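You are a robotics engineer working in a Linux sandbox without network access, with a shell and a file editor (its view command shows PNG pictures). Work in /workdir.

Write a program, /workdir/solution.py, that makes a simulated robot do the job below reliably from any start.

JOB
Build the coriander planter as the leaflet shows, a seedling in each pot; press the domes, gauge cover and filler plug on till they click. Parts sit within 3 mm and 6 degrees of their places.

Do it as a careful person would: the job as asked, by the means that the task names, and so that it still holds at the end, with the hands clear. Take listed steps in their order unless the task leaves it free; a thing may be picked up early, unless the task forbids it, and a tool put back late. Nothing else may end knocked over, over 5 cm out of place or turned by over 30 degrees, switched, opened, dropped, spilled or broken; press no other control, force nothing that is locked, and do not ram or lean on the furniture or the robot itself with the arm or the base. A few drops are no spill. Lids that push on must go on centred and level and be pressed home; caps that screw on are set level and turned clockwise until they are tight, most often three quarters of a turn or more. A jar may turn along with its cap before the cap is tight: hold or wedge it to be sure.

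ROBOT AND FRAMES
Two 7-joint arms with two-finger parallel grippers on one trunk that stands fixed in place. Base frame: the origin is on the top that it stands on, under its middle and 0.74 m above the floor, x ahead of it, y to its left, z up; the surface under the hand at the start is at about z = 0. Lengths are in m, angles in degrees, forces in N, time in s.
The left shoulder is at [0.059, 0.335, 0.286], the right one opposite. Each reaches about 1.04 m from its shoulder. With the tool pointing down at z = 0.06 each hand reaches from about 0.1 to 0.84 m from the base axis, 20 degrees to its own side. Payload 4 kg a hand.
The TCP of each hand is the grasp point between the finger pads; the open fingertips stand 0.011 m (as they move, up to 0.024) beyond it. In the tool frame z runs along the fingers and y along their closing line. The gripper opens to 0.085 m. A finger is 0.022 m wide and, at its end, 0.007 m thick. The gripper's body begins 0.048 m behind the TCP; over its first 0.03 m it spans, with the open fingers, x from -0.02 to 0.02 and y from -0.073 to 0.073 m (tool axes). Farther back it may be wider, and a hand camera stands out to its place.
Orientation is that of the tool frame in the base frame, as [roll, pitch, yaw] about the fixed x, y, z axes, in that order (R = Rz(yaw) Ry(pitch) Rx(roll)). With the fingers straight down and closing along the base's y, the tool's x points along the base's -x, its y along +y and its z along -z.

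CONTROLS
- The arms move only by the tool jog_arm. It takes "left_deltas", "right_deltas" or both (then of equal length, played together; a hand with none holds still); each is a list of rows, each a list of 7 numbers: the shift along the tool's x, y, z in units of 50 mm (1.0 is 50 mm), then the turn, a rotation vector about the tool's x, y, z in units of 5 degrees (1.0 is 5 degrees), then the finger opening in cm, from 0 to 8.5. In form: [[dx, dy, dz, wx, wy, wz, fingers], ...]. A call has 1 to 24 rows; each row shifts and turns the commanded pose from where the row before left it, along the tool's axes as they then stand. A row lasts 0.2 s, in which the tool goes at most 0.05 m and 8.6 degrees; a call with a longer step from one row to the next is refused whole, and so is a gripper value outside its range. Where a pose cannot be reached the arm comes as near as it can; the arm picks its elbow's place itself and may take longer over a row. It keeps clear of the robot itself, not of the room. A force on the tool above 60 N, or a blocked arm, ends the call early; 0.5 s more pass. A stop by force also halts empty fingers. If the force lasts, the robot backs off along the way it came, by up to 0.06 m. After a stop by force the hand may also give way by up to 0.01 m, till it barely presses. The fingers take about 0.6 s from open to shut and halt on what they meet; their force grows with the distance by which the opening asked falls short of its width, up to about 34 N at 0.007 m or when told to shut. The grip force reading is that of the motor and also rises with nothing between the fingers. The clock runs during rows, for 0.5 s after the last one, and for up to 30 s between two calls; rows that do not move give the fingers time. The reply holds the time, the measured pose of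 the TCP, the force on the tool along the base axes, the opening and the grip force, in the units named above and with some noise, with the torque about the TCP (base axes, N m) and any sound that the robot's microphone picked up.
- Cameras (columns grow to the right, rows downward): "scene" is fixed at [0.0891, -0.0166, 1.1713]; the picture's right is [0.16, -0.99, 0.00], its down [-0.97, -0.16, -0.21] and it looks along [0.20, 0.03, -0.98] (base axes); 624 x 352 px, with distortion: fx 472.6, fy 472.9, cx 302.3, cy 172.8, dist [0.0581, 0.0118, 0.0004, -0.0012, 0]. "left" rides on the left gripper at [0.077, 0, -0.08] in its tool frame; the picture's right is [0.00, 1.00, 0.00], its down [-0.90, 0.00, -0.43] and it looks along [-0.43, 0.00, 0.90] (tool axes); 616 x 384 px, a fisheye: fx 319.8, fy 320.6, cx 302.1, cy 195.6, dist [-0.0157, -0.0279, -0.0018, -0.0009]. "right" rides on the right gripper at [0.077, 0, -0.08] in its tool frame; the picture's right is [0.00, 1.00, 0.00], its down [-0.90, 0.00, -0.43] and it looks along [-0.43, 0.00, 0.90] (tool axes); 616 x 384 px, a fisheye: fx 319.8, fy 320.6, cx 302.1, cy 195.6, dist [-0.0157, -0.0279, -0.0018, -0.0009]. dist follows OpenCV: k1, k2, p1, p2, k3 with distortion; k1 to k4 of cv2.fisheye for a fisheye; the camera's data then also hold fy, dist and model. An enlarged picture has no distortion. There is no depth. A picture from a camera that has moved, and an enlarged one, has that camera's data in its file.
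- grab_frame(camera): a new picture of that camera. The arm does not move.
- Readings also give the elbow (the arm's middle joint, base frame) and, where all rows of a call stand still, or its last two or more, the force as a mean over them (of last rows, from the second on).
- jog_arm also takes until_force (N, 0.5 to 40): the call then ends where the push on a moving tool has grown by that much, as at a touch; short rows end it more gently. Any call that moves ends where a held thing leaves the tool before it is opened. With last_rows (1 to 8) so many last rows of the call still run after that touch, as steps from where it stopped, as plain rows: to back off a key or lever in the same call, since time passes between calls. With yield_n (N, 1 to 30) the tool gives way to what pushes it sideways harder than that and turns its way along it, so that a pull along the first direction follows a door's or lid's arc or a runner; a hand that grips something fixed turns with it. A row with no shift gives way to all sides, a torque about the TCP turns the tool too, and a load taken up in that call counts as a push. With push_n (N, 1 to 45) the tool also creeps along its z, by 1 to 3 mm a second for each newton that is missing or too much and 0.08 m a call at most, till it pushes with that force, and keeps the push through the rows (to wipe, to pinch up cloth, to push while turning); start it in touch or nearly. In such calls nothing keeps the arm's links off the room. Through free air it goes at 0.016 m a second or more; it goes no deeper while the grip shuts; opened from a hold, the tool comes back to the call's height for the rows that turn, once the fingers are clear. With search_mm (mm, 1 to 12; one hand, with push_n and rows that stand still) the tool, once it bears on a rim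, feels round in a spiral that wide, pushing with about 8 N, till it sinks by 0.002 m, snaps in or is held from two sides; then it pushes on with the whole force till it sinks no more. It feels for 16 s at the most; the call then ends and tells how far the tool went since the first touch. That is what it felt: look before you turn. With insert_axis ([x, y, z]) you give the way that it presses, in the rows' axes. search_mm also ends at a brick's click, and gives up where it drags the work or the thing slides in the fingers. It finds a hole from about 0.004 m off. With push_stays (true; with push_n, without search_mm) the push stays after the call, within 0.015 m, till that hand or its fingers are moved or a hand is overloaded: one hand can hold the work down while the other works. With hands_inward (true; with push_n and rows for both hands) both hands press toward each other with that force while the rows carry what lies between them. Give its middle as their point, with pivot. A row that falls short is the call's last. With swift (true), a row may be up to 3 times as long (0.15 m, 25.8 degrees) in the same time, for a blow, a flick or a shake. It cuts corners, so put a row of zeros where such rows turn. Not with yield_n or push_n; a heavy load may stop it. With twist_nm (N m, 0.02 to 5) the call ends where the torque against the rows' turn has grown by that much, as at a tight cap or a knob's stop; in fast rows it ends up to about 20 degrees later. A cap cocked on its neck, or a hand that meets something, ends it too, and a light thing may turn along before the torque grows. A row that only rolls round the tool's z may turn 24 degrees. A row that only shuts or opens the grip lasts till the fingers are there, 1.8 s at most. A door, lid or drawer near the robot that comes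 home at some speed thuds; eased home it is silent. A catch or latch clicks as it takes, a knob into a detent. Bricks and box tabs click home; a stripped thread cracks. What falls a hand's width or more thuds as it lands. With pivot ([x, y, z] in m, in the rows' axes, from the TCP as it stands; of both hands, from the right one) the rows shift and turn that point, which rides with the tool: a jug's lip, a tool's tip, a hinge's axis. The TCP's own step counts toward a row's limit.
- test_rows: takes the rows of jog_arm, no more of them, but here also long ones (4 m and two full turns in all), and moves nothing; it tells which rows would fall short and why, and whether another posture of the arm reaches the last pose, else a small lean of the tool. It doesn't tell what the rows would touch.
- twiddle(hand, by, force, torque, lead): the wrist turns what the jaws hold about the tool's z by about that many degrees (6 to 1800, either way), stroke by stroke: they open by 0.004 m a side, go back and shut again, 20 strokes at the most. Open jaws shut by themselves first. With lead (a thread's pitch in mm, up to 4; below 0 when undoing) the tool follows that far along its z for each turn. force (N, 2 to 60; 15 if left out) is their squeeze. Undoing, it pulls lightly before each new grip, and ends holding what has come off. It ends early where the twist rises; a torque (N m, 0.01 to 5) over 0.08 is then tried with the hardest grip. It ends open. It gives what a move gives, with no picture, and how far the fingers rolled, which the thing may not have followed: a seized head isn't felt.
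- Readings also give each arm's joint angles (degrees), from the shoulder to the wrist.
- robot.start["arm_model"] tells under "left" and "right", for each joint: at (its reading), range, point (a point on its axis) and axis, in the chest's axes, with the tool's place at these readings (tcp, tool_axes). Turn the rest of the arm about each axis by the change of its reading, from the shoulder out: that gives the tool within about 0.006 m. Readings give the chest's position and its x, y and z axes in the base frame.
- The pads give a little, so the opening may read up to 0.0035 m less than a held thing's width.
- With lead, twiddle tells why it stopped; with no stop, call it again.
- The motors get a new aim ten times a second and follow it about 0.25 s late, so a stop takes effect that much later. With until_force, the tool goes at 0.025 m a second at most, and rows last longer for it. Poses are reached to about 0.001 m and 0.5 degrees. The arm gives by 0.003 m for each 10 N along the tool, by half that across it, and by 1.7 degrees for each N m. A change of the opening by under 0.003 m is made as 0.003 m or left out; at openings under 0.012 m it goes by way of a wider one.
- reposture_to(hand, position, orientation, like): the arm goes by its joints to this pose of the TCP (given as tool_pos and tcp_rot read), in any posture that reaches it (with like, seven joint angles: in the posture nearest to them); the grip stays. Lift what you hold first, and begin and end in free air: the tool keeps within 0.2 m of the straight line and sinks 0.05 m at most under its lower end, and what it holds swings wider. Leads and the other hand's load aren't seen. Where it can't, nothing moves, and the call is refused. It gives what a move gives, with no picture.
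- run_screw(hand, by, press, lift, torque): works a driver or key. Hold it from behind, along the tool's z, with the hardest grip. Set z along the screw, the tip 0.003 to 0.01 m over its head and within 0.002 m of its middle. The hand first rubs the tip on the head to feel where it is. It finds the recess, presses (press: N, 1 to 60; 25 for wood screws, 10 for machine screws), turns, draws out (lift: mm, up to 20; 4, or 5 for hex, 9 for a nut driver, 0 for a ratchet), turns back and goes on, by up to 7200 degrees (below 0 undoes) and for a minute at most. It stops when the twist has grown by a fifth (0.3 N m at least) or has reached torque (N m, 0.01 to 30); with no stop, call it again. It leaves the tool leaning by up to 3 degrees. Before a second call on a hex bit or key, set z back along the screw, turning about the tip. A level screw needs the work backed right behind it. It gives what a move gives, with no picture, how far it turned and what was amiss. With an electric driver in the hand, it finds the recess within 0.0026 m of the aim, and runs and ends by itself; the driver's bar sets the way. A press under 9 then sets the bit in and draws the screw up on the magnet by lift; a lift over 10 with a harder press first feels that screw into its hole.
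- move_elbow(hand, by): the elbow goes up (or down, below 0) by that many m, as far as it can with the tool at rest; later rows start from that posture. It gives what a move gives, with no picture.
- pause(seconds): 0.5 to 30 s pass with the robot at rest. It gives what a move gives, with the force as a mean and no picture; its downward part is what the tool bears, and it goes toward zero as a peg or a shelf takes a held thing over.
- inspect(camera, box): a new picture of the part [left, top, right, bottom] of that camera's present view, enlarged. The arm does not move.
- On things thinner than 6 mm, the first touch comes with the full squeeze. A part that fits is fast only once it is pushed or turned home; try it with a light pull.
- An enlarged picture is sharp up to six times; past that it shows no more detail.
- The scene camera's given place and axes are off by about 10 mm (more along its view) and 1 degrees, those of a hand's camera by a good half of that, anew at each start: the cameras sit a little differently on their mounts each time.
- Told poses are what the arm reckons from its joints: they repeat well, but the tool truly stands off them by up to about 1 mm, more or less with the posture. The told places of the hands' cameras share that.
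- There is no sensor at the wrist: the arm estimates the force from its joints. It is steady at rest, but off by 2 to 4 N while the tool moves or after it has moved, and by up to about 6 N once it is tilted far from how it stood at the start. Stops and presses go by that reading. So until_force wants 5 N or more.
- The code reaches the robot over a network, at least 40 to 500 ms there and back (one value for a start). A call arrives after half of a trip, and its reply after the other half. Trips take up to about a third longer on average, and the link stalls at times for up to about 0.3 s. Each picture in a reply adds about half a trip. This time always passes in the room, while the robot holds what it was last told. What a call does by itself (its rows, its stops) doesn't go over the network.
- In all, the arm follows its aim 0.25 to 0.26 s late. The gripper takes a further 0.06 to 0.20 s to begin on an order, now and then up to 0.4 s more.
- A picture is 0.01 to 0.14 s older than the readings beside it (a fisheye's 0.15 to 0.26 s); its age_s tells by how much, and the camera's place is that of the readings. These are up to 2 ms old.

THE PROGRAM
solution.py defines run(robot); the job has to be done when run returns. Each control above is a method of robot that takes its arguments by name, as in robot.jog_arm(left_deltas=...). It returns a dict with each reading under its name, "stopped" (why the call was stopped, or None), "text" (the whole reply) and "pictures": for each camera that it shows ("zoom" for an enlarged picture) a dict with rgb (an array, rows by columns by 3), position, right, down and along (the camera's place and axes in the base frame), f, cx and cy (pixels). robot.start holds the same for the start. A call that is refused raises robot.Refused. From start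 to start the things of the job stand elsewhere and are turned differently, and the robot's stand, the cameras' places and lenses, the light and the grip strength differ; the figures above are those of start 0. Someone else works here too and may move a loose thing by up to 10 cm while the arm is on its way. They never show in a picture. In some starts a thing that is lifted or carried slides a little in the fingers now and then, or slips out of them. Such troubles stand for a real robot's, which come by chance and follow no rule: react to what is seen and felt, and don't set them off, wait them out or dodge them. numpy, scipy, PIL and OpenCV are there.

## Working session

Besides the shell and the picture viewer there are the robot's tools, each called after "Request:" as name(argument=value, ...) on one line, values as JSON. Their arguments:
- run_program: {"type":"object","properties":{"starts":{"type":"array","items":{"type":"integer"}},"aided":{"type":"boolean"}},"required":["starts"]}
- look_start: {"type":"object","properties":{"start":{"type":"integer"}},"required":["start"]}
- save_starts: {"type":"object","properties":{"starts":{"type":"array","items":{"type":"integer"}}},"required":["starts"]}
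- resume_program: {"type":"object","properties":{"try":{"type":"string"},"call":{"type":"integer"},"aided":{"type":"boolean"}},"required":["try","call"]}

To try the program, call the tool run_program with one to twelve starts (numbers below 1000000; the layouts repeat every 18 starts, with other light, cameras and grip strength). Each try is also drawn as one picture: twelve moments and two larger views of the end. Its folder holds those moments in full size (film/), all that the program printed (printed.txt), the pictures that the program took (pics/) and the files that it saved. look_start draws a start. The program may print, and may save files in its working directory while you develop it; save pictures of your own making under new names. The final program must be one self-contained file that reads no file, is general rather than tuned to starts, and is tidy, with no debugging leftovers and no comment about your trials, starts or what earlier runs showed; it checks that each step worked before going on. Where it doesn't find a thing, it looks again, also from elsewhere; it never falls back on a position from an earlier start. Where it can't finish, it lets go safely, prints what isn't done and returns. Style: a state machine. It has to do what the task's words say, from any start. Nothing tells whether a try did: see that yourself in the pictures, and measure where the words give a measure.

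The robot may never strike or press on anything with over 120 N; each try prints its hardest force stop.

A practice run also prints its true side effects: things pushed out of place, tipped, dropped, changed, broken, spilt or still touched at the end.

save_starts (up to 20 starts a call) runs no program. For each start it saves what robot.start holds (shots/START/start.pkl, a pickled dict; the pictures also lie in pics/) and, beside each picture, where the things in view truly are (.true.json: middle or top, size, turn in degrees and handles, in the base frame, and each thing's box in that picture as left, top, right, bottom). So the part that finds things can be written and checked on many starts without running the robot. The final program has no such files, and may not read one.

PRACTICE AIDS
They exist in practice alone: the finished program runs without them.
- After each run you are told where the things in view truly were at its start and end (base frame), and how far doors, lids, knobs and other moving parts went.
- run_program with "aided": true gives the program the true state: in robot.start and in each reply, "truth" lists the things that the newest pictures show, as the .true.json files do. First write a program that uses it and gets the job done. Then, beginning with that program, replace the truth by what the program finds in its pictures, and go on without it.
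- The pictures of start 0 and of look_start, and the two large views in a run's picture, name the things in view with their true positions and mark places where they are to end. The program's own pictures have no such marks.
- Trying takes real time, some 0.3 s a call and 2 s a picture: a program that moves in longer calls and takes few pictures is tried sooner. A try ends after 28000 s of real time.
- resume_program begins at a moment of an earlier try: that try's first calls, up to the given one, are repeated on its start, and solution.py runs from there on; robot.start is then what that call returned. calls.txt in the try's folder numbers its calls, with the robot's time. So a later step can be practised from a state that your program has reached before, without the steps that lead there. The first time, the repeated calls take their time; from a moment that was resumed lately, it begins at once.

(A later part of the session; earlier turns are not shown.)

View /workdir/runs/002_start1/pics/000_scene.png

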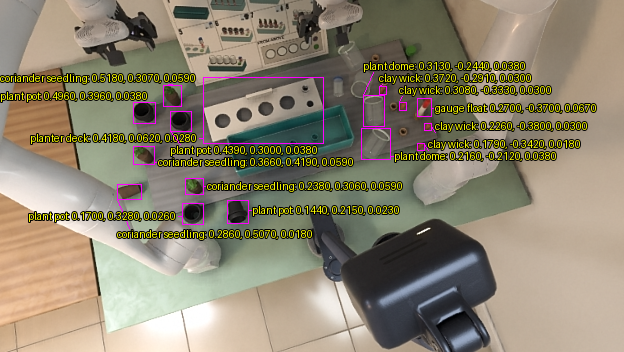

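```bash
cd /workdir; mkdir -p tmp; python3 -c "
import pickle, numpy as np, cv2, json
for part in range(3):
    ims=[]
    for s in range(part*6,part*6+6):
        d=pickle.load(open(f'shots/{s}/start.pkl','rb'))
        im=d['pictures']['scene']['rgb'][:,:,::-1].copy()
        print(s, im.shape, d['pictures']['scene']['position'], d['pictures']['scene']['along'], d['pictures']['scene']['f'],d['pictures']['left']['rgb'].shape, d['pictures']['left']['f'], d['pictures']['left']['model'],d['left_tool_pos'],d['right_tool_pos'])
        im=cv2.resize(im,(780,440),interpolation=cv2.INTER_CUBIC)
        cv2.putText(im,str(s),(5,25),0,1,(0,0,255),2)
        ims.append(im)
    cv2.imwrite(f'tmp/m{part}.png',np.vstack([np.hstack(ims[i:i+2]) for i in (0,2,4)]))
for s in range(18):
    T={}
    for c in ('scene','left','right'):
        for t in json.load(open(f'shots/{s}/pics/000_{c}.true.json'))['things']:
            T[(t['name'],tuple(t['centre']))]=t
    print('--',s)
    for k in sorted(T): t=T[k]; print('  ',t['name'],t['centre'],t['yaw'],t['tilt'],t['size'] if s==0 else '', [x for x in t if x not in ('name','centre','yaw','tilt','size','foot_top_z','box')])
"
```

```text
0 (352, 624, 3) [ 0.0891 -0.0166  1.1713] [ 0.2035  0.0335 -0.9785] 472.6 (384, 616, 3) 319.8 fisheye [0.4264, 0.1719, 0.3056] [0.4225, -0.1821, 0.3095]
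1 (352, 624, 3) [-0.0935  0.101   1.1701] [ 0.2533 -0.071  -0.9648] 421.1 (384, 616, 3) 319.8 fisheye [0.4907, 0.3162, 0.347] [0.4419, -0.128, 0.2887]
2 (352, 624, 3) [-0.7329  1.0062  1.1371] [ 0.5816 -0.5765 -0.5739] 472.6 (384, 616, 3) 319.8 fisheye [0.3685, 0.0759, 0.3212] [0.3936, -0.2372, 0.3721]
3 (352, 624, 3) [-0.5979  1.081   1.276 ] [ 0.4791 -0.5865 -0.653 ] 472.6 (384, 616, 3) 319.8 fisheye [0.4277, 0.1692, 0.2982] [0.4206, -0.1859, 0.3252]
4 (352, 624, 3) [-0.3995  0.6145  1.1547] [ 0.4711 -0.4417 -0.7635] 472.6 (384, 616, 3) 319.8 fisheye [0.4356, 0.148, 0.3176] [0.4087, -0.2105, 0.3612]
5 (352, 624, 3) [0.0394 0.0219 1.2162] [ 0.2291 -0.0251 -0.9731] 412.1 (384, 616, 3) 319.8 fisheye [0.4177, 0.1926, 0.3329] [0.4992, -0.3357, 0.2443]
6 (352, 624, 3) [-0.3056  1.0344  1.4443] [ 0.3338 -0.5792 -0.7437] 472.6 (384, 616, 3) 319.8 fisheye [0.5391, 0.0694, 0.3272] [0.3694, -0.2737, 0.3341]
7 (352, 624, 3) [-0.499   0.9639  1.24  ] [ 0.4888 -0.5759 -0.6553] 472.6 (384, 616, 3) 319.8 fisheye [0.4312, 0.1611, 0.2833] [0.3816, -0.2567, 0.3453]
8 (352, 624, 3) [-0.5901  1.048   1.3185] [ 0.4751 -0.5881 -0.6546] 472.6 (384, 616, 3) 319.8 fisheye [0.5029, 0.206, 0.2941] [0.4289, -0.1655, 0.3725]
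9 (352, 624, 3) [-0.1818  0.5802  0.9142] [ 0.4982 -0.4415 -0.7463] 466.2 (384, 616, 3) 319.8 fisheye [0.4974, 0.2197, 0.2814] [0.5014, -0.209, 0.277]
10 (352, 624, 3) [-0.1135  0.3727  0.977 ] [ 0.3215 -0.4089 -0.8541] 349.2 (384, 616, 3) 319.8 fisheye [0.4557, 0.0621, 0.371] [0.3585, -0.2878, 0.3651]
11 (352, 624, 3) [0.0172 0.9172 0.3727] [ 0.4409 -0.8622 -0.2494] 472.6 (384, 616, 3) 319.8 fisheye [0.4264, 0.1717, 0.2918] [0.43, -0.163, 0.2805]
12 (352, 624, 3) [0.0458 0.1211 1.1244] [ 0.24   -0.1546 -0.9584] 369.5 (384, 616, 3) 319.8 fisheye [0.4431, 0.1206, 0.2917] [0.4989, -0.3352, 0.2922]
13 (352, 624, 3) [-0.1118 -0.5529  1.0263] [ 0.2796  0.4248 -0.861 ] 312.7 (384, 616, 3) 319.8 fisheye [0.4581, 0.0335, 0.3773] [0.429, -0.3349, 0.3016]
14 (352, 624, 3) [-0.3778  0.6058  1.1505] [ 0.4937 -0.3729 -0.7856] 472.6 (384, 616, 3) 319.8 fisheye [0.4594, 0.2907, 0.3439] [0.4313, -0.1589, 0.2908]
15 (352, 624, 3) [-0.0866  0.0111  1.1525] [ 0.36    0.0075 -0.9329] 472.6 (384, 616, 3) 319.8 fisheye [0.3647, 0.0928, 0.3734] [0.4839, -0.4097, 0.3202]
16 (352, 624, 3) [-0.2938  0.6203  0.8654] [ 0.4503 -0.5255 -0.7218] 400.4 (384, 616, 3) 319.8 fisheye [0.4999, 0.2135, 0.288] [0.4305, -0.1611, 0.3227]
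17 (352, 624, 3) [-0.0581  0.1677  1.1282] [ 0.2039 -0.1583 -0.9661] 348.9 (384, 616, 3) 319.8 fisheye [0.4353, 0.1485, 0.3122] [0.3521, -0.1331, 0.3734]
-- 0
   clay wick [0.226, -0.239, 0.03] 12.0 0 [0.012, 0.012, 0.036] []
   clay wick [0.329, -0.269, 0.03] 135.0 0 [0.012, 0.012, 0.036] []
   clay wick [0.371, -0.239, 0.03] -15.0 0 [0.012, 0.012, 0.036] []
   clay wick [0.425, -0.226, 0.03] 179.0 0 [0.012, 0.012, 0.036] []
   coriander seedling [0.21, 0.356, 0.059] -150.0 0 [0.036, 0.036, 0.093] []
   coriander seedling [0.322, 0.309, 0.059] -42.0 0 [0.036, 0.036, 0.093] []
   coriander seedling [0.378, 0.454, 0.047] -69.0 0 [0.036, 0.036, 0.093] []
   coriander seedling [0.386, 0.341, 0.059] 99.0 0 [0.036, 0.036, 0.093] []
   gauge float [0.27, -0.37, 0.067] -90.0 0 [0.015, 0.015, 0.11] []
   plant dome [0.197, -0.299, 0.038] -167.0 90 [0.056, 0.053, 0.077] []
   plant dome [0.212, -0.425, 0.033] 35.0 104 [0.056, 0.053, 0.077] []
   plant pot [0.194, 0.265, 0.038] -1.0 0 [0.056, 0.053, 0.051] []
   plant pot [0.309, 0.496, 0.023] 143.0 77 [0.056, 0.053, 0.051] []
   plant pot [0.471, 0.493, 0.023] -179.0 77 [0.056, 0.053, 0.051] []
   plant pot [0.478, 0.295, 0.038] -30.0 0 [0.056, 0.053, 0.051] []
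   planter deck [0.439, 0.048, 0.028] 98.0 0 [0.34, 0.11, 0.032] []
-- 1
   clay wick [0.179, -0.342, 0.018] 144.0 0  []
   clay wick [0.226, -0.38, 0.03] 32.0 0  []
   clay wick [0.308, -0.333, 0.03] 159.0 0  []
   clay wick [0.372, -0.291, 0.03] 0.0 0  []
   coriander seedling [0.238, 0.306, 0.059] -148.0 0  []
   coriander seedling [0.286, 0.507, 0.018] 12.0 84  []
   coriander seedling [0.366, 0.419, 0.059] 4.0 0  []
   coriander seedling [0.518, 0.307, 0.059] -39.0 0  []
   gauge float [0.27, -0.37, 0.067] -90.0 0  []
   plant dome [0.216, -0.212, 0.038] -141.0 90  []
   plant dome [0.313, -0.244, 0.038] -105.0 90  []
   plant pot [0.144, 0.215, 0.023] -89.0 77  []
   plant pot [0.17, 0.328, 0.026] 177.0 0  []
   plant pot [0.439, 0.3, 0.038] -32.0 0  []
   plant pot [0.496, 0.396, 0.038] 92.0 0  []
   planter deck [0.418, 0.062, 0.028] -89.0 0  []
-- 2
   clay wick [0.251, -0.399, 0.03] -24.0 0  []
   clay wick [0.293, -0.37, 0.03] -34.0 0  []
   clay wick [0.296, -0.289, 0.03] 11.0 0  []
   clay wick [0.306, -0.332, 0.03] -90.0 0  []
   coriander seedling [0.227, 0.312, 0.059] -76.0 0  []
   coriander seedling [0.235, 0.236, 0.059] -127.0 0  []
   coriander seedling [0.277, 0.18, 0.059] 176.0 0  []
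   coriander seedling [0.386, 0.384, 0.059] -33.0 0  []
   gauge float [0.22, -0.42, 0.067] -90.0 0  []
   plant dome [0.089, -0.469, 0.026] -152.0 91  []
   plant dome [0.229, -0.277, 0.038] 134.0 90  []
   plant pot [0.08, 0.231, 0.023] -116.0 77  []
   plant pot [0.351, 0.225, 0.038] -90.0 0  []
   plant pot [0.463, 0.448, 0.023] -4.0 77  []
   plant pot [0.472, 0.238, 0.038] -167.0 0  []
   planter deck [0.405, -0.035, 0.028] -90.0 0  []
-- 3
   clay wick [0.173, -0.361, 0.018] 36.0 0  []
   clay wick [0.356, -0.421, 0.018] -128.0 0  []
   clay wick [0.377, -0.115, 0.03] 45.0 0  []
   clay wick [0.385, -0.181, 0.03] 104.0 0  []
   coriander seedling [0.129, 0.26, 0.018] -92.0 84  []
   coriander seedling [0.175, 0.18, 0.047] -77.0 0  []
   coriander seedling [0.459, 0.371, 0.059] -90.0 0  []
   coriander seedling [0.592, 0.398, 0.018] -92.0 84  []
   gauge float [0.27, -0.37, 0.067] -90.0 0  []
   plant dome [0.174, -0.025, 0.035] 76.0 77  []
   plant dome [0.447, -0.341, 0.038] 106.0 90  []
   plant pot [0.278, 0.298, 0.038] 47.0 0  []
   plant pot [0.312, 0.488, 0.023] 23.0 77  []
   plant pot [0.391, 0.303, 0.038] -108.0 0  []
   plant pot [0.484, 0.275, 0.038] -90.0 0  []
   planter deck [0.455, 0.015, 0.028] -90.0 0  []
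-- 4
   clay wick [0.203, -0.257, 0.03] 8.0 0  []
   clay wick [0.295, -0.277, 0.03] 30.0 0  []
   clay wick [0.305, -0.441, 0.03] 28.0 0  []
   clay wick [0.377, -0.134, 0.03] 166.0 0  []
   coriander seedling [0.125, 0.023, 0.018] 95.0 84  []
   coriander seedling [0.339, 0.165, 0.059] 173.0 0  []
   coriander seedling [0.504, 0.351, 0.047] -10.0 0  []
   coriander seedling [0.512, 0.217, 0.059] -146.0 0  []
   gauge float [0.27, -0.47, 0.067] -90.0 0  []
   plant dome [0.188, -0.459, 0.038] 80.0 90  []
   plant dome [0.318, -0.335, 0.051] -90.0 0  []
   plant pot [0.146, 0.369, 0.023] -179.0 77  []
   plant pot [0.331, 0.322, 0.038] -56.0 0  []
   plant pot [0.406, 0.184, 0.038] -2.0 0  []
   plant pot [0.422, 0.297, 0.038] 111.0 0  []
   planter deck [0.455, -0.085, 0.028] -90.0 0  []
-- 5
   clay wick [0.172, -0.044, 0.006] 90.0 90  []
   clay wick [0.248, -0.22, 0.03] -139.0 0  []
   clay wick [0.268, -0.25, 0.03] 36.0 0  []
   clay wick [0.297, -0.339, 0.03] 75.0 0  []
   coriander seedling [0.128, 0.185, 0.018] 91.0 84  []
   coriander seedling [0.347, 0.38, 0.059] 180.0 0  []
   coriander seedling [0.462, 0.36, 0.059] 52.0 0  []
   coriander seedling [0.481, 0.216, 0.059] -177.0 0  []
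   gauge float [0.27, -0.37, 0.067] -90.0 0  []
   plant dome [0.148, -0.33, 0.026] -160.0 91  []
   plant dome [0.443, -0.248, 0.038] 103.0 90  []
   plant pot [0.137, 0.357, 0.023] -84.0 77  []
   plant pot [0.275, 0.369, 0.038] 92.0 0  []
   plant pot [0.379, 0.306, 0.038] 160.0 0  []
   plant pot [0.424, 0.491, 0.023] -3.0 77  []
   planter deck [0.455, 0.015, 0.028] -90.0 0  []
-- 6
   clay wick [0.171, -0.438, 0.018] -39.0 0  []
   clay wick [0.221, -0.467, 0.03] 90.0 0  []
   clay wick [0.233, -0.279, 0.03] -50.0 0  []
   clay wick [0.549, -0.319, 0.018] 83.0 0  []
   coriander seedling [0.142, 0.26, 0.018] -54.0 86  []
   coriander seedling [0.261, 0.397, 0.018] -2.0 84  []
   coriander seedling [0.387, 0.351, 0.047] -154.0 0  []
   coriander seedling [0.449, 0.405, 0.018] -7.0 84  []
   gauge float [0.27, -0.47, 0.067] -90.0 0  []
   plant dome [0.096, -0.14, 0.026] 14.0 90  []
   plant dome [0.305, -0.297, 0.038] -5.0 90  []
   plant pot [0.156, -0.076, 0.023] -47.0 77  []
   plant pot [0.27, 0.169, 0.038] -66.0 0  []
   plant pot [0.476, 0.263, 0.038] -92.0 0  []
   plant pot [0.486, 0.154, 0.038] -90.0 0  []
   planter deck [0.455, -0.085, 0.028] -90.0 0  []
-- 7
   clay wick [0.261, -0.323, 0.03] 64.0 0  []
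   clay wick [0.303, -0.52, 0.018] 56.0 0  []
   clay wick [0.499, -0.26, 0.03] 39.0 0  []
   clay wick [0.509, -0.402, 0.03] 17.0 0  []
   coriander seedling [0.354, 0.321, 0.059] 3.0 0  []
   coriander seedling [0.405, 0.166, 0.059] -87.0 0  []
   coriander seedling [0.46, 0.324, 0.059] -172.0 0  []
   coriander seedling [0.515, 0.24, 0.059] 89.0 0  []
   gauge float [0.27, -0.47, 0.067] -90.0 0  []
   plant dome [0.145, -0.409, 0.026] 130.0 91  []
   plant dome [0.318, -0.335, 0.051] -90.0 0  []
   plant pot [0.226, 0.23, 0.038] -150.0 0  []
   plant pot [0.289, 0.33, 0.038] 3.0 0  []
   plant pot [0.293, 0.153, 0.038] -2.0 0  []
   plant pot [0.418, 0.24, 0.038] -10.0 0  []
   planter deck [0.424, -0.056, 0.028] 87.0 0  []
-- 8
   clay wick [0.128, -0.229, 0.018] -110.0 0  []
   clay wick [0.154, -0.325, 0.03] 92.0 0  []
   clay wick [0.319, -0.131, 0.03] 134.0 0  []
   clay wick [0.359, -0.495, 0.03] -106.0 0  []
   coriander seedling [0.216, 0.351, 0.047] 169.0 0  []
   coriander seedling [0.246, 0.21, 0.059] 78.0 0  []
   coriander seedling [0.311, 0.332, 0.059] 9.0 0  []
   coriander seedling [0.392, 0.4, 0.018] -1.0 84  []
   gauge float [0.22, -0.47, 0.067] -90.0 0  []
   plant dome [0.216, -0.319, 0.038] 157.0 90  []
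   plant dome [0.277, -0.482, 0.038] -39.0 91  []
   plant pot [0.081, -0.033, 0.023] -89.0 77  []
   plant pot [0.149, 0.184, 0.038] 47.0 0  []
   plant pot [0.343, 0.258, 0.038] -2.0 0  []
   plant pot [0.473, 0.185, 0.038] -84.0 0  []
   planter deck [0.405, -0.085, 0.028] -90.0 0  []
-- 9
   clay wick [0.216, -0.261, 0.03] -4.0 0  []
   clay wick [0.252, -0.182, 0.03] -103.0 0  []
   clay wick [0.36, -0.412, 0.018] 101.0 0  []
   clay wick [0.544, -0.374, 0.018] -22.0 0  []
   coriander seedling [0.246, 0.431, 0.059] -97.0 0  []
   coriander seedling [0.278, 0.363, 0.059] -26.0 0  []
   coriander seedling [0.325, 0.262, 0.059] 63.0 0  []
   coriander seedling [0.398, 0.371, 0.059] -103.0 0  []
   gauge float [0.27, -0.37, 0.067] -90.0 0  []
   plant dome [0.109, 0.007, 0.026] -26.0 90  []
   plant dome [0.2, -0.379, 0.038] 12.0 91  []
   plant pot [0.195, 0.234, 0.038] 27.0 0  []
   plant pot [0.335, 0.484, 0.023] 140.0 77  []
   plant pot [0.408, 0.263, 0.038] -60.0 0  []
   plant pot [0.493, 0.497, 0.023] -173.0 77  []
   planter deck [0.455, 0.015, 0.028] -90.0 0  []
-- 10
   clay wick [0.151, -0.468, 0.03] 92.0 0  []
   clay wick [0.228, -0.392, 0.03] 115.0 0  []
   clay wick [0.34, -0.282, 0.03] 141.0 0  []
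   clay wick [0.498, -0.492, 0.018] 12.0 0  []
   coriander seedling [0.07, 0.249, 0.018] 73.0 84  []
   coriander seedling [0.152, 0.176, 0.059] -94.0 0  []
   coriander seedling [0.313, 0.317, 0.059] -179.0 0  []
   coriander seedling [0.391, 0.354, 0.047] -81.0 0  []
   gauge float [0.22, -0.47, 0.067] -90.0 0  []
   plant dome [0.007, -0.159, 0.026] -178.0 91  []
   plant dome [0.308, -0.606, 0.026] -101.0 90  []
   plant pot [0.081, 0.082, 0.023] 84.0 77  []
   plant pot [0.226, 0.141, 0.038] -26.0 0  []
   plant pot [0.251, 0.227, 0.038] 85.0 0  []
   plant pot [0.442, 0.199, 0.038] 27.0 0  []
   planter deck [0.401, -0.059, 0.028] 81.0 0  []
-- 11
   clay wick [0.182, -0.391, 0.018] 178.0 0  []
   clay wick [0.232, -0.382, 0.03] 59.0 0  []
   clay wick [0.433, -0.401, 0.03] -36.0 0  []
   clay wick [0.52, -0.309, 0.03] -78.0 0  []
   coriander seedling [0.124, 0.242, 0.018] 100.0 84  []
   coriander seedling [0.268, 0.416, 0.059] 130.0 0  []
   coriander seedling [0.335, 0.408, 0.059] 54.0 0  []
   coriander seedling [0.451, 0.401, 0.059] -95.0 0  []
   gauge float [0.27, -0.37, 0.067] -90.0 0  []
   plant dome [0.195, -0.283, 0.038] -12.0 91  []
   plant dome [0.656, -0.329, 0.026] 23.0 91  []
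   plant pot [0.147, 0.197, 0.023] 34.0 77  []
   plant pot [0.278, 0.284, 0.038] -29.0 0  []
   plant pot [0.401, 0.275, 0.038] -90.0 0  []
   plant pot [0.516, 0.429, 0.038] 5.0 0  []
   planter deck [0.467, 0.035, 0.028] 96.0 0  []
-- 12
   clay wick [0.206, -0.309, 0.03] 47.0 0  []
   clay wick [0.223, -0.377, 0.03] -140.0 0  []
   clay wick [0.289, -0.335, 0.03] 108.0 0  []
   clay wick [0.401, -0.31, 0.03] 138.0 0  []
   coriander seedling [0.397, 0.451, 0.047] -85.0 0  []
   coriander seedling [0.401, 0.37, 0.059] -90.0 0  []
   coriander seedling [0.474, 0.288, 0.059] 13.0 0  []
   coriander seedling [0.598, 0.326, 0.018] 68.0 84  []
   gauge float [0.27, -0.37, 0.067] -90.0 0  []
   plant dome [0.199, -0.247, 0.038] 46.0 90  []
   plant dome [0.394, -0.238, 0.038] 80.0 90  []
   plant pot [0.134, 0.196, 0.023] -88.0 77  []
   plant pot [0.138, 0.304, 0.023] 114.0 77  []
   plant pot [0.313, 0.258, 0.038] 52.0 0  []
   plant pot [0.314, 0.402, 0.038] 106.0 0  []
   planter deck [0.437, 0.045, 0.028] 84.0 0  []
-- 13
   clay wick [0.418, -0.457, 0.03] -107.0 0  []
   clay wick [0.464, -0.333, 0.03] 176.0 0  []
   clay wick [0.526, -0.428, 0.03] 148.0 0  []
   clay wick [0.54, -0.378, 0.018] 128.0 0  []
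   coriander seedling [0.112, 0.194, 0.018] -88.0 84  []
   coriander seedling [0.179, 0.302, 0.047] 101.0 0  []
   coriander seedling [0.496, 0.358, 0.018] -178.0 84  []
   coriander seedling [0.549, 0.238, 0.047] -84.0 0  []
   gauge float [0.27, -0.52, 0.067] -90.0 0  []
   plant dome [0.097, -0.128, 0.026] 160.0 90  []
   plant dome [0.32, -0.404, 0.038] -14.0 90  []
   plant pot [0.131, 0.06, 0.023] -95.0 77  []
   plant pot [0.25, 0.262, 0.038] -23.0 0  []
   plant pot [0.437, 0.323, 0.023] -40.0 77  []
   plant pot [0.484, 0.125, 0.038] -90.0 0  []
   planter deck [0.455, -0.135, 0.028] -90.0 0  []
-- 14
   clay wick [0.158, -0.163, 0.006] 85.0 90  []
   clay wick [0.17, -0.052, 0.018] -107.0 0  []
   clay wick [0.381, -0.383, 0.03] -39.0 0  []
   clay wick [0.392, -0.225, 0.03] 143.0 0  []
   coriander seedling [0.341, 0.233, 0.059] -87.0 0  []
   coriander seedling [0.404, 0.452, 0.047] -77.0 0  []
   coriander seedling [0.445, 0.224, 0.059] 10.0 0  []
   coriander seedling [0.503, 0.264, 0.059] 77.0 0  []
   gauge float [0.27, -0.37, 0.067] -90.0 0  []
   plant dome [0.165, -0.402, 0.033] 96.0 79  []
   plant dome [0.174, -0.235, 0.034] -95.0 107  []
   plant pot [0.134, 0.392, 0.023] -90.0 77  []
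   plant pot [0.194, 0.256, 0.038] -118.0 0  []
   plant pot [0.399, 0.365, 0.038] 74.0 0  []
   plant pot [0.524, 0.396, 0.038] 100.0 0  []
   planter deck [0.455, 0.015, 0.028] -90.0 0  []
-- 15
   clay wick [0.235, -0.291, 0.03] -172.0 0  []
   clay wick [0.285, -0.424, 0.03] 41.0 0  []
   clay wick [0.317, -0.28, 0.03] 180.0 0  []
   clay wick [0.451, -0.306, 0.03] 114.0 0  []
   coriander seedling [0.12, 0.034, 0.018] -93.0 84  []
   coriander seedling [0.25, 0.219, 0.059] 118.0 0  []
   coriander seedling [0.442, 0.255, 0.059] -31.0 0  []
   coriander seedling [0.51, 0.35, 0.047] -95.0 0  []
   gauge float [0.27, -0.47, 0.067] -90.0 0  []
   plant dome [0.231, -0.354, 0.038] -52.0 90  []
   plant dome [0.318, -0.335, 0.051] -90.0 0  []
   plant pot [0.195, 0.152, 0.038] -83.0 0  []
   plant pot [0.214, 0.333, 0.038] -65.0 0  []
   plant pot [0.298, 0.393, 0.023] 47.0 77  []
   plant pot [0.429, 0.167, 0.038] -74.0 0  []
   planter deck [0.455, -0.085, 0.028] -90.0 0  []
-- 16
   clay wick [0.206, -0.344, 0.03] -130.0 0  []
   clay wick [0.346, -0.418, 0.018] -180.0 0  []
   clay wick [0.353, -0.319, 0.03] 172.0 0  []
   clay wick [0.452, -0.185, 0.03] -29.0 0  []
   coriander seedling [0.124, 0.417, 0.018] 87.0 84  []
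   coriander seedling [0.195, 0.129, 0.059] 102.0 0  []
   coriander seedling [0.265, 0.497, 0.018] -173.0 84  []
   coriander seedling [0.505, 0.347, 0.059] -1.0 0  []
   gauge float [0.27, -0.37, 0.067] -90.0 0  []
   plant dome [0.07, -0.233, 0.026] 172.0 91  []
   plant dome [0.515, -0.527, 0.026] 129.0 91  []
   plant pot [0.129, 0.265, 0.023] 62.0 77  []
   plant pot [0.318, 0.275, 0.038] -90.0 0  []
   plant pot [0.39, 0.364, 0.038] -178.0 0  []
   plant pot [0.488, 0.256, 0.038] -89.0 0  []
   planter deck [0.455, 0.015, 0.028] -90.0 0  []
-- 17
   clay wick [0.174, -0.31, 0.018] 138.0 0  []
   clay wick [0.331, -0.437, 0.006] 9.0 90  []
   clay wick [0.493, -0.397, 0.03] 3.0 0  []
   clay wick [0.504, -0.3, 0.03] -154.0 0  []
   coriander seedling [0.171, 0.247, 0.047] 77.0 0  []
   coriander seedling [0.226, 0.374, 0.059] -110.0 0  []
   coriander seedling [0.318, 0.433, 0.059] 127.0 0  []
   coriander seedling [0.416, 0.503, 0.018] 177.0 84  []
   gauge float [0.27, -0.37, 0.067] -90.0 0  []
   plant dome [0.188, -0.253, 0.038] 57.0 90  []
   plant dome [0.37, -0.241, 0.038] -152.0 90  []
   plant pot [0.263, 0.253, 0.038] 158.0 0  []
   plant pot [0.373, 0.294, 0.038] -30.0 0  []
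   plant pot [0.496, 0.234, 0.038] -104.0 0  []
   plant pot [0.499, 0.479, 0.023] 5.0 77  []
   planter deck [0.455, 0.015, 0.028] -90.0 0  []
```

View /workdir/tmp/m0.png

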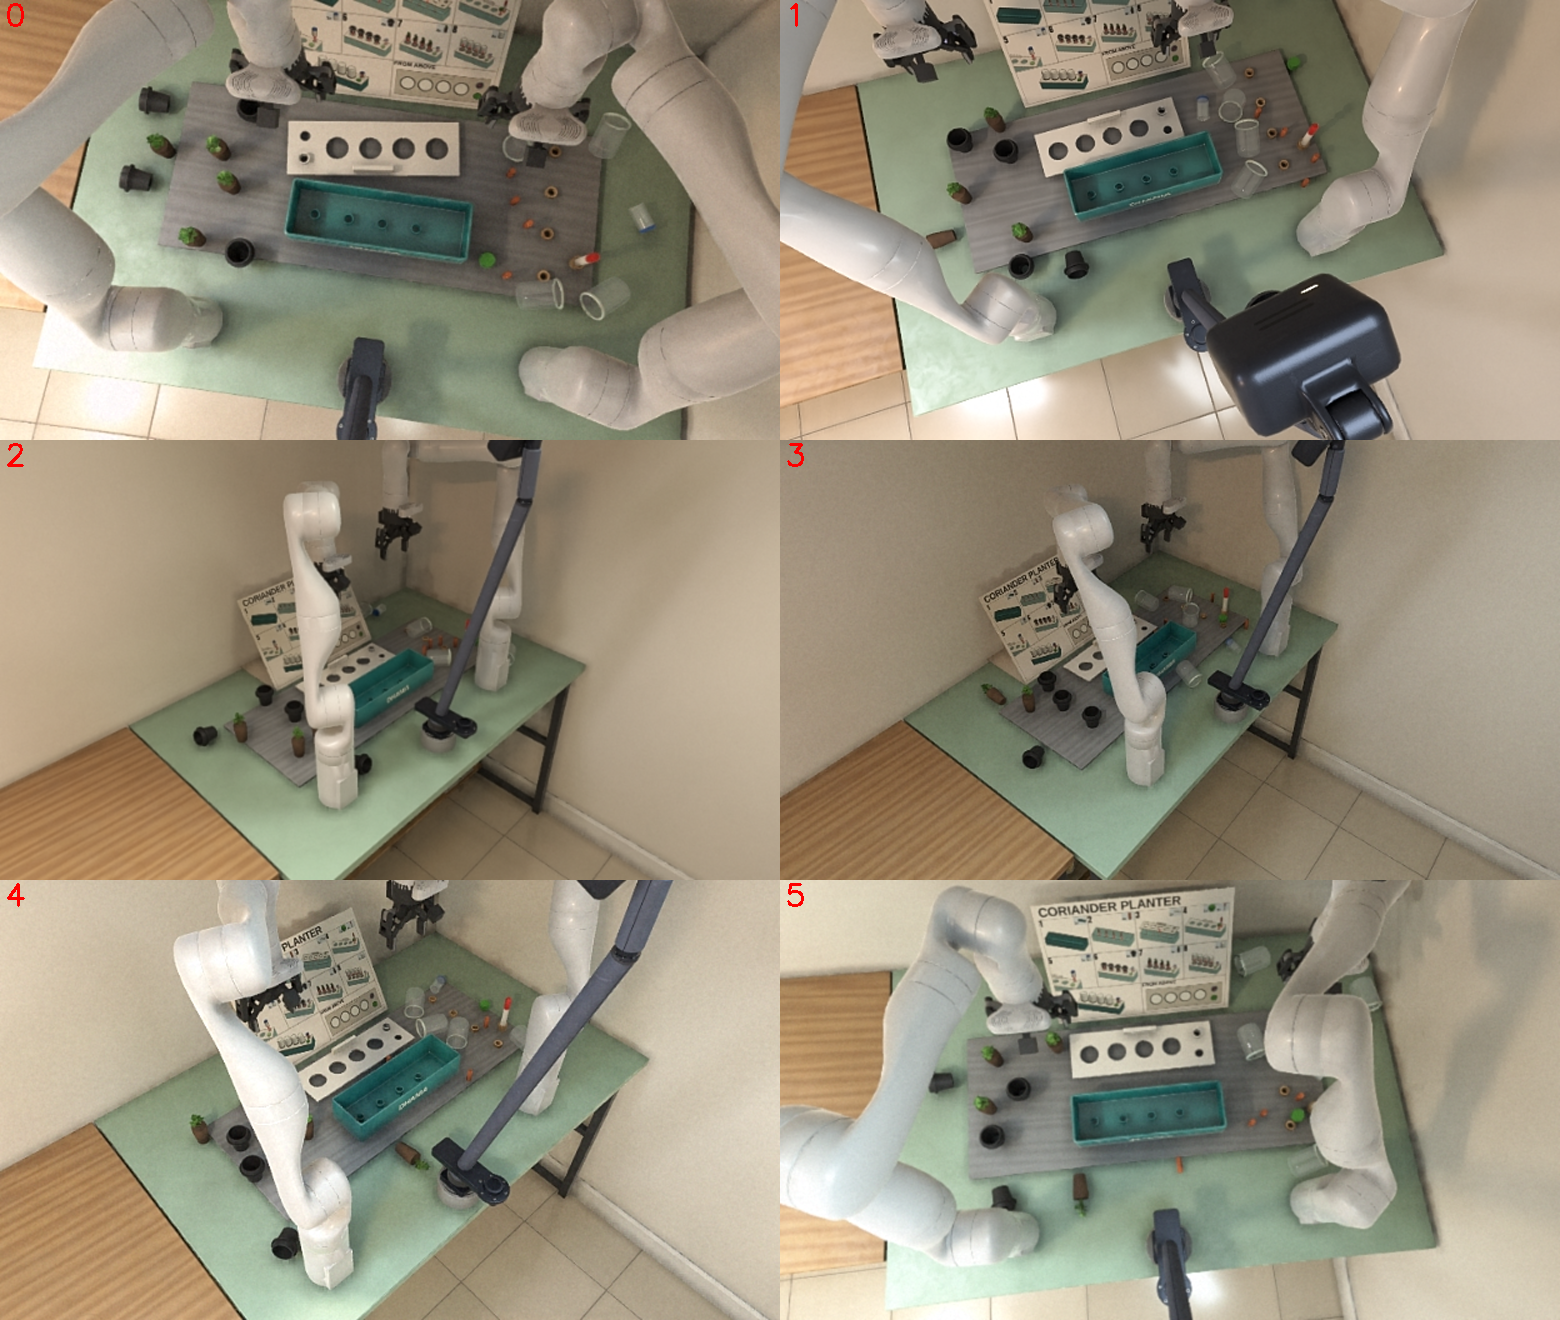

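View /workdir/tmp/m1.png

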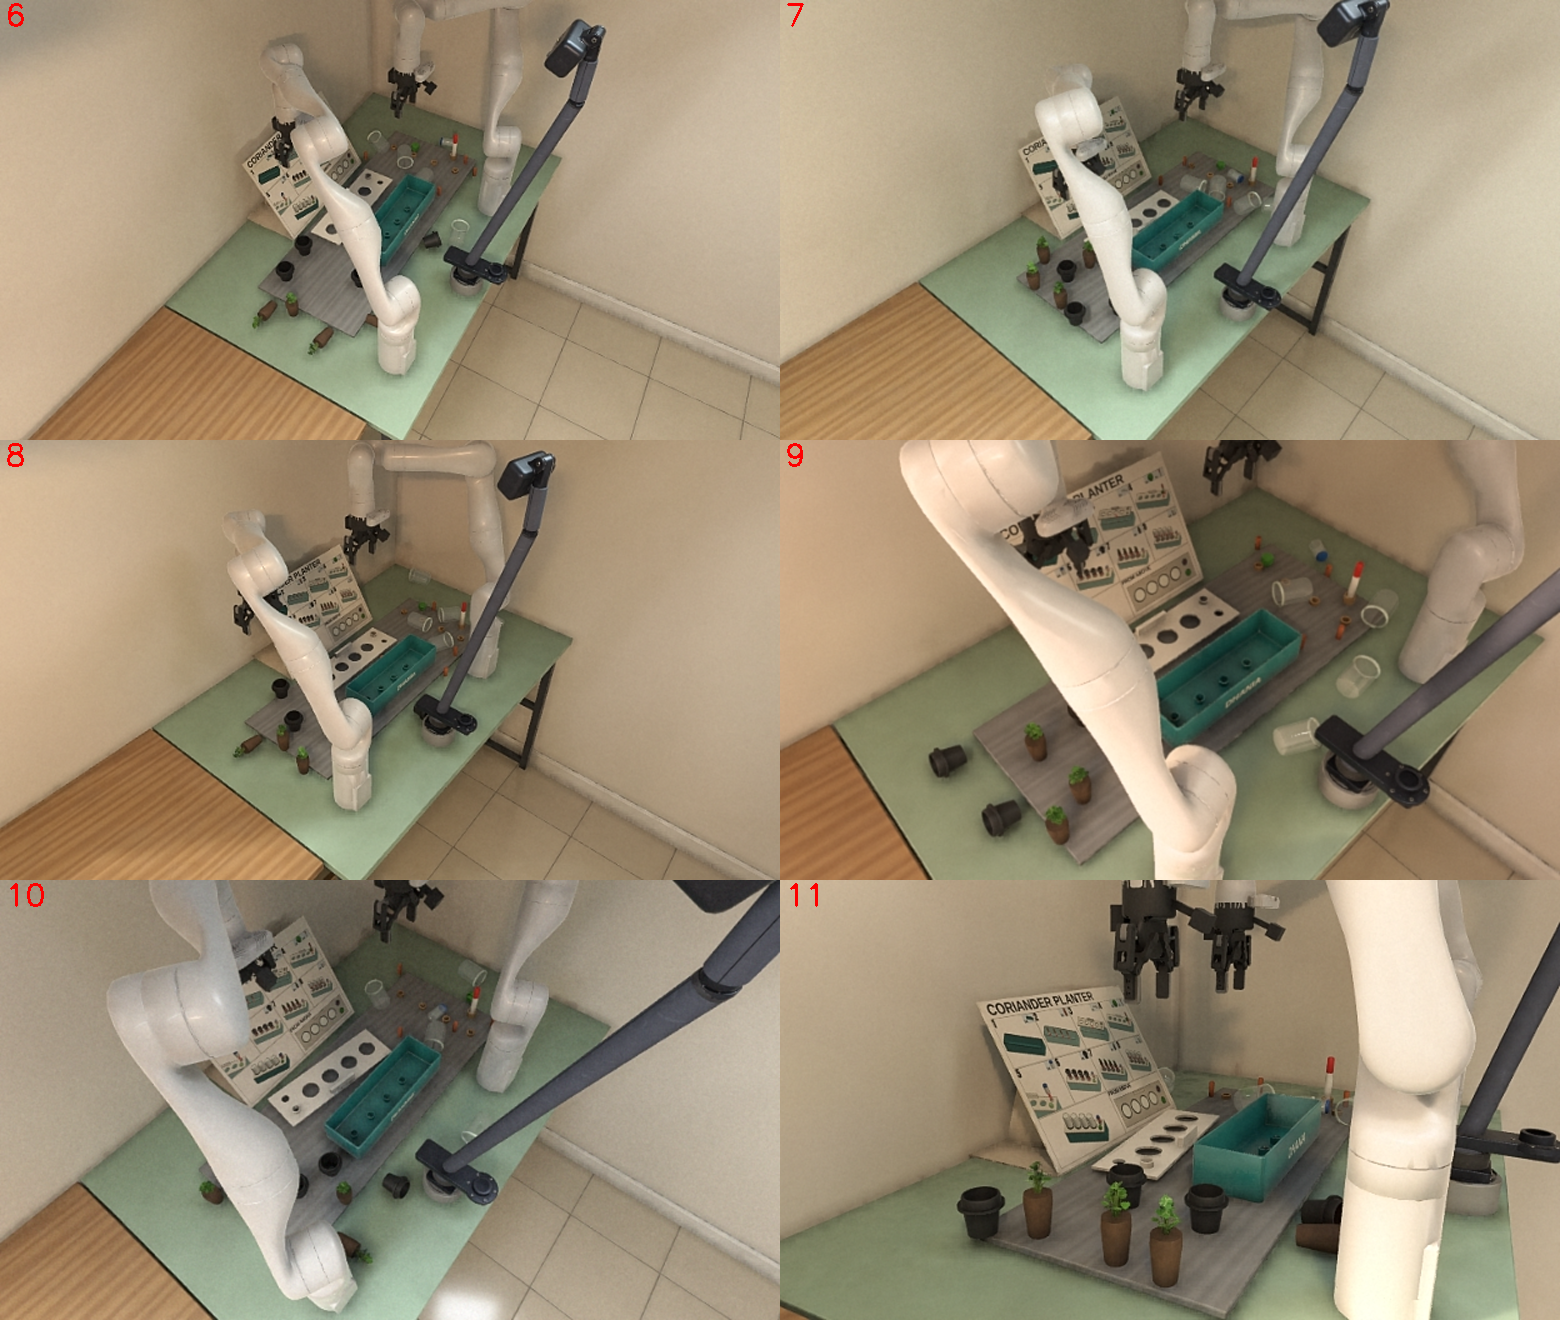

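View /workdir/tmp/m2.png

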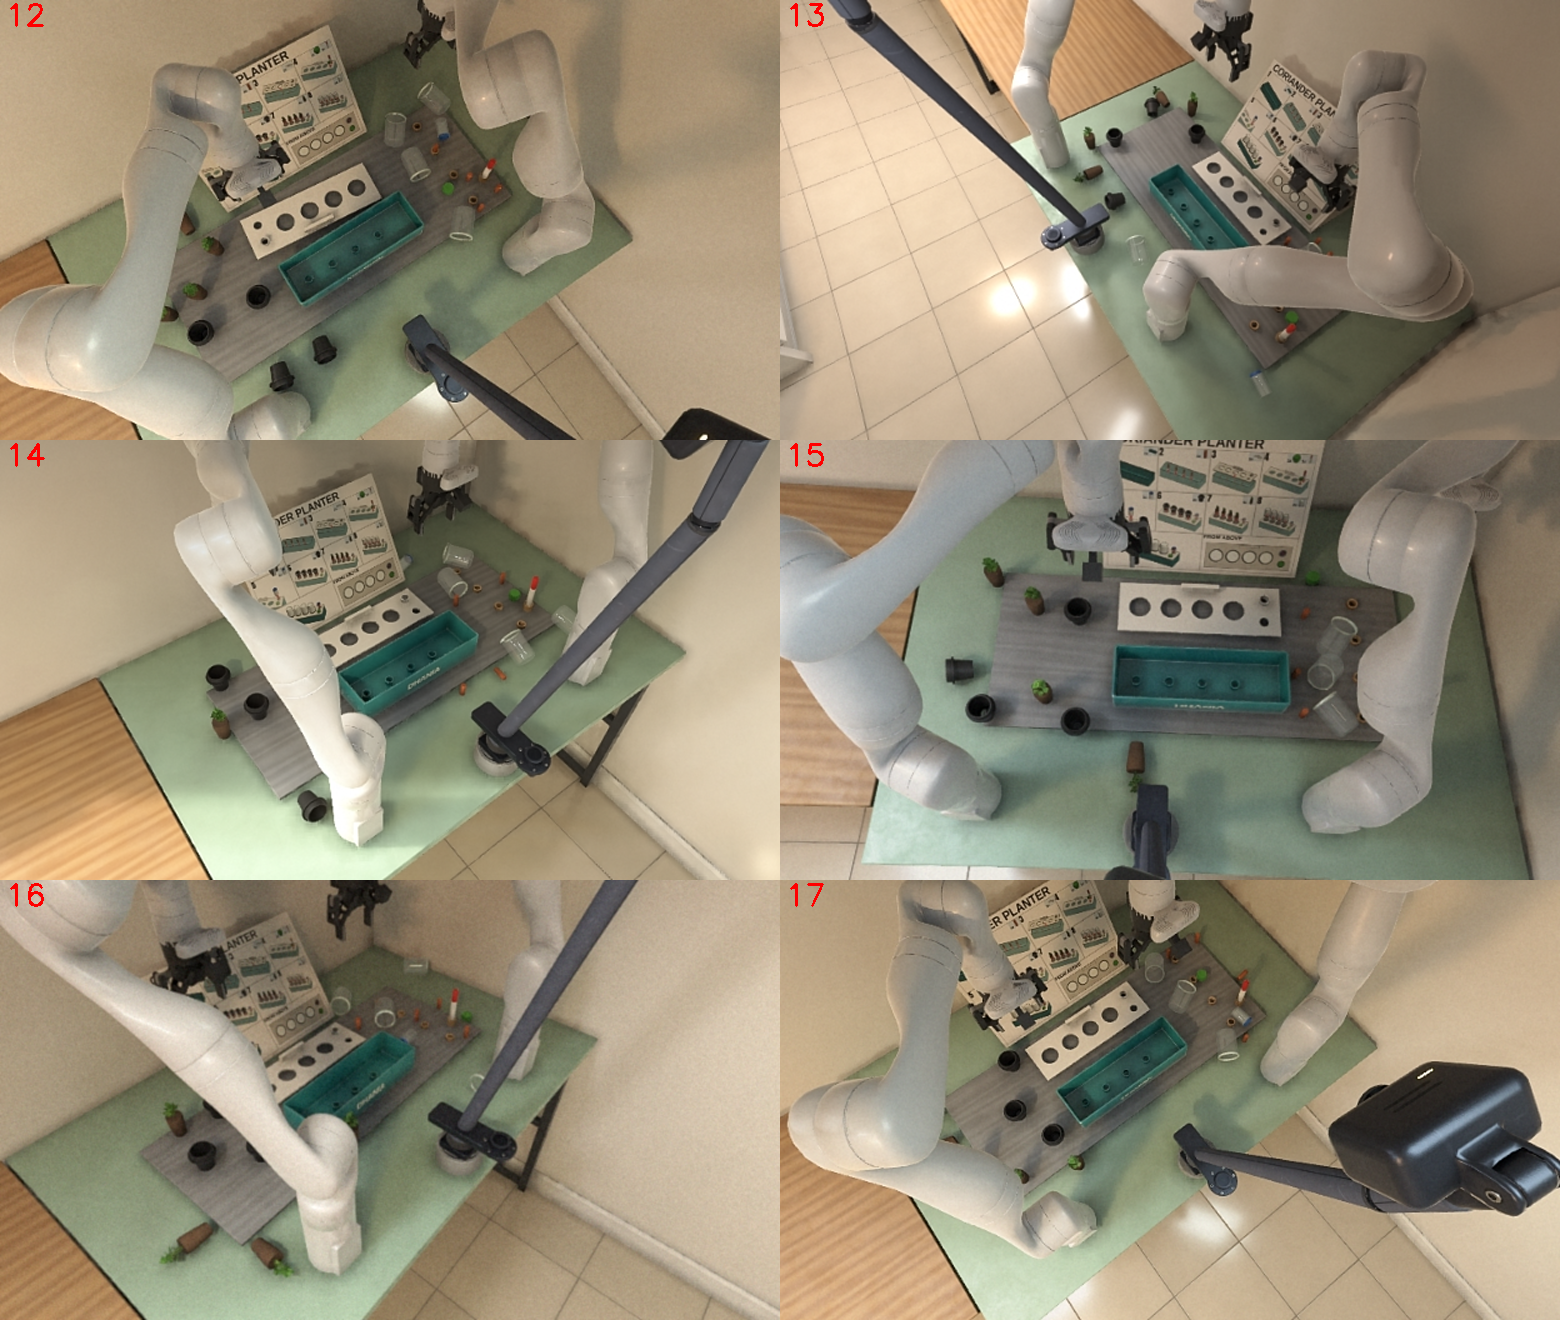

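```bash
cd /workdir; cat > lib0.py <<'EOF'
import numpy as np, cv2, pickle
from scipy.spatial.transform import Rotation as Rot

def rpy(r): return Rot.from_euler('xyz', r, degrees=True).as_matrix()
def down(yaw=0.0):
    return Rot.from_euler('z', yaw, degrees=True).as_matrix() @ np.diag([-1.0, 1.0, -1.0])
def rx(a): return Rot.from_euler('x', a, degrees=True).as_matrix()
def ry(a): return Rot.from_euler('y', a, degrees=True).as_matrix()
def rz(a): return Rot.from_euler('z', a, degrees=True).as_matrix()

class Bot:
    def __init__(s, robot):
        s.r = robot; s.last = robot.start
        s.cmd = {h: s.pose(h) for h in ('left', 'right')}
        s.open = {h: min(8.5, 100*robot.start[h+'_finger_gap']) for h in ('left', 'right')}
    def pose(s, h): return np.array(s.last[h+'_tool_pos']), rpy(s.last[h+'_tcp_rot'])
    def rows(s, p0, R0, p, R, g, step=0.045, turn=8.0):
        w = Rot.from_matrix(R0.T @ R).as_rotvec()
        n = int(max(1, np.ceil(np.linalg.norm(p-p0)/step), np.ceil(np.degrees(np.linalg.norm(w))/turn)))
        out = []
        for i in range(n):
            Ri = R0 @ Rot.from_rotvec(w*i/n).as_matrix()
            out.append([*(Ri.T @ (p-p0)/n/0.05), *(np.degrees(w)/n/5), g])
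        return [[float(v) for v in r] for r in out]
    def go(s, h, p, R=None, g=None, step=0.045, turn=8.0, hold=0, **kw):
        p0, R0 = s.cmd[h]
        p = np.array(p, float); R = R0 if R is None else R
        if g is not None: s.open[h] = g
        rows = s.rows(p0, R0, p, R, s.open[h], step, turn) + [[0,0,0,0,0,0,s.open[h]]]*hold
        for i in range(0, len(rows), 24):
            s.last = s.r.jog_arm(**{h+'_deltas': rows[i:i+24]}, **kw)
            if s.last['stopped']: break
        s.cmd[h] = (p, R) if not s.last['stopped'] else s.pose(h)
        q, Q = s.pose(h)
        print(h, 'go', np.round(p,4), 'err', np.round((q-p)*1000,1), round(np.degrees(Rot.from_matrix(Q.T@R).magnitude()),2), s.last['stopped'], s.last[h+'_joint angles'], 'F', s.last[h+'_contact_force'], 'gap', s.last[h+'_finger_gap'], list(s.last.get('pictures',{})))
        return s.last
EOF
cat > explore1.py <<'EOF'
def run(robot):
    b = Bot(robot)
    print([m for m in dir(robot) if not m.startswith('_')])
    print(robot.start.get('truth'))
    r = b.go('right', [0.40, -0.35, 0.35], down())
    print(r['text']); print(r.keys())
    b.go('left', [0.36, 0.02, 0.30], down() @ ry(-12))
    r = robot.grab_frame(camera='left')
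    print(r['text']); print(r.keys())
    b.go('left', [0.42, 0.02, 0.38], ry(-15)@down())
    r = robot.grab_frame(camera='left')
    for box in ([150,60,460,250],[150,60,310,160],[300,60,460,160],[150,150,310,250],[300,150,460,250]):
        r = robot.inspect(camera='left', box=box)
        print(r['text'], {k:(v if k!='rgb' else v.shape) for k,v in r['pictures']['zoom'].items()})
EOF
cat lib0.py explore1.py > solution.py
```

```text
(no output)
```

Request:
run_program(starts=[5], aided=true)

```text
start 5: the program ran to its end; ended at 7 s after 10 calls; force stops 0; side effects: none; picture: runs/003_start5/film.png
truly, at the start (base frame, m): planter deck middle [0.455, 0.015, 0.028], turned -90.0 degrees; clay wick middle [0.268, -0.25, 0.03], turned 36.0 degrees; plant pot middle [0.137, 0.357, 0.023], turned -84.0 degrees; coriander seedling middle [0.128, 0.185, 0.018], turned 91.0 degrees; clay wick middle [0.172, -0.044, 0.006], turned 90.0 degrees; plant pot middle [0.424, 0.491, 0.023], turned -3.0 degrees; coriander seedling middle [0.462, 0.36, 0.059], turned 52.0 degrees; clay wick middle [0.248, -0.22, 0.03], turned -139.0 degrees; plant pot middle [0.379, 0.306, 0.038], turned 160.0 degrees; coriander seedling middle [0.347, 0.38, 0.059], turned 180.0 degrees; clay wick middle [0.297, -0.339, 0.03], turned 75.0 degrees; plant pot middle [0.275, 0.369, 0.038], turned 92.0 degrees; coriander seedling middle [0.481, 0.216, 0.059], turned -177.0 degrees; gauge float middle [0.27, -0.37, 0.067], turned -90.0 degrees; plant dome middle [0.443, -0.248, 0.038], turned 103.0 degrees; plant dome middle [0.148, -0.33, 0.026], turned -160.0 degrees
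truly, at the end (base frame, m): planter deck middle [0.455, 0.015, 0.028], turned -90.0 degrees; clay wick middle [0.268, -0.25, 0.03], turned 36.0 degrees; plant pot middle [0.137, 0.357, 0.023], turned -84.0 degrees; coriander seedling middle [0.128, 0.185, 0.018], turned 91.0 degrees; clay wick middle [0.172, -0.044, 0.006], turned 90.0 degrees; plant pot middle [0.424, 0.491, 0.023], turned -3.0 degrees; coriander seedling middle [0.462, 0.36, 0.059], turned 52.0 degrees; clay wick middle [0.248, -0.22, 0.03], turned -139.0 degrees; plant pot middle [0.379, 0.306, 0.038], turned 160.0 degrees; coriander seedling middle [0.347, 0.38, 0.059], turned 180.0 degrees; clay wick middle [0.297, -0.339, 0.03], turned 75.0 degrees; plant pot middle [0.275, 0.369, 0.038], turned 92.0 degrees; coriander seedling middle [0.481, 0.216, 0.059], turned -177.0 degrees; gauge float middle [0.27, -0.37, 0.067], turned -90.0 degrees; plant dome middle [0.443, -0.248, 0.038], turned 103.0 degrees; plant dome middle [0.148, -0.33, 0.026], turned -160.0 degrees
1, -9.4, 82.6, -163.1]
right_elbow: [0.0989, -0.2661, 0.7]
right joints allow a turn about the tool's z of: [60.0, -340.0]
chest position: [0.0002, 0.0002, 0.2859]
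chest axes: [[1.0, -0.0001, 0.0], [0.0001, 1.0, 0.0], [0.0, 0.0, 1.0]]
dict_keys(['stopped', 'text', 'time_s', 'left_tool_pos', 'left_tcp_rot', 'left_contact_force', 'left_torque', 'left_finger_gap', 'left_gripper_force', 'left_joint angles', 'left_elbow', 'right_tool_pos', 'right_tcp_rot', 'right_contact_force', 'right_torque', 'right_finger_gap', 'right_gripper_force', 'right_joint angles', 'right_elbow', "right joints allow a turn about the tool's z of", 'chest position', 'chest axes', 'truth', 'pictures'])
left go [0.36 0.02 0.3 ] err [0.6 0.3 0.8] 0.14 None [29.0, 14.6, -29.9, 94.2, 18.8, 67.6, 115.8] F [-0.3, 1.6, 0.4] gap 0.0853 []
taken
dict_keys(['stopped', 'text', 'taken', 'truth', 'pictures'])
left go [0.42 0.02 0.38] err [-0.5 -0.3 -0.2] 0.28 None [27.0, 16.5, -28.9, 77.6, 20.1, 79.3, 123.5] F [0.3, 1.7, 0.6] gap 0.0853 []
1.68 times; it has an f, cx and cy of its own {'position': array([0.3247, 0.0198, 0.4372]), 'right': array([-0.001,  1.   , -0.003]), 'down': array([0.7632, 0.0026, 0.6461]), 'along': array([ 0.6461, -0.0016, -0.7632]), 'f': 536.7, 'cx': 300.8, 'cy': 392.2, 'age_s': 0.229, 'rgb': (616, 616, 3)}
3.28 times; it has an f, cx and cy of its own {'position': array([0.3248, 0.0198, 0.4372]), 'right': array([-0.001,  1.   , -0.003]), 'down': array([0.7632, 0.0027, 0.6461]), 'along': array([ 0.6461, -0.0016, -0.7632]), 'f': 1049.3, 'cx': 588.2, 'cy': 628.0, 'age_s': 0.246, 'rgb': (616, 616, 3)}
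3.24 times; it has an f, cx and cy of its own {'position': array([0.3248, 0.0198, 0.4372]), 'right': array([-0.0011,  1.    , -0.003 ]), 'down': array([0.7633, 0.0027, 0.646 ]), 'along': array([ 0.646 , -0.0016, -0.7633]), 'f': 1036.7, 'cx': 7.2, 'cy': 626.5, 'age_s': 0.229, 'rgb': (616, 616, 3)}
3.51 times; it has an f, cx and cy of its own {'position': array([0.3248, 0.0198, 0.4372]), 'right': array([-0.0011,  1.    , -0.003 ]), 'down': array([0.7633, 0.0027, 0.646 ]), 'along': array([ 0.646 , -0.0016, -0.7633]), 'f': 1120.9, 'cx': 587.8, 'cy': 290.6, 'age_s': 0.246, 'rgb': (616, 616, 3)}
3.47 times; it has an f, cx and cy of its own {'position': array([0.3248, 0.0198, 0.4372]), 'right': array([-0.0011,  1.    , -0.003 ]), 'down': array([0.7633, 0.0027, 0.646 ]), 'along': array([ 0.646 , -0.0016, -0.7633]), 'f': 1110.1, 'cx': 7.3, 'cy': 290.4, 'age_s': 0.253, 'rgb': (616, 616, 3)}
```

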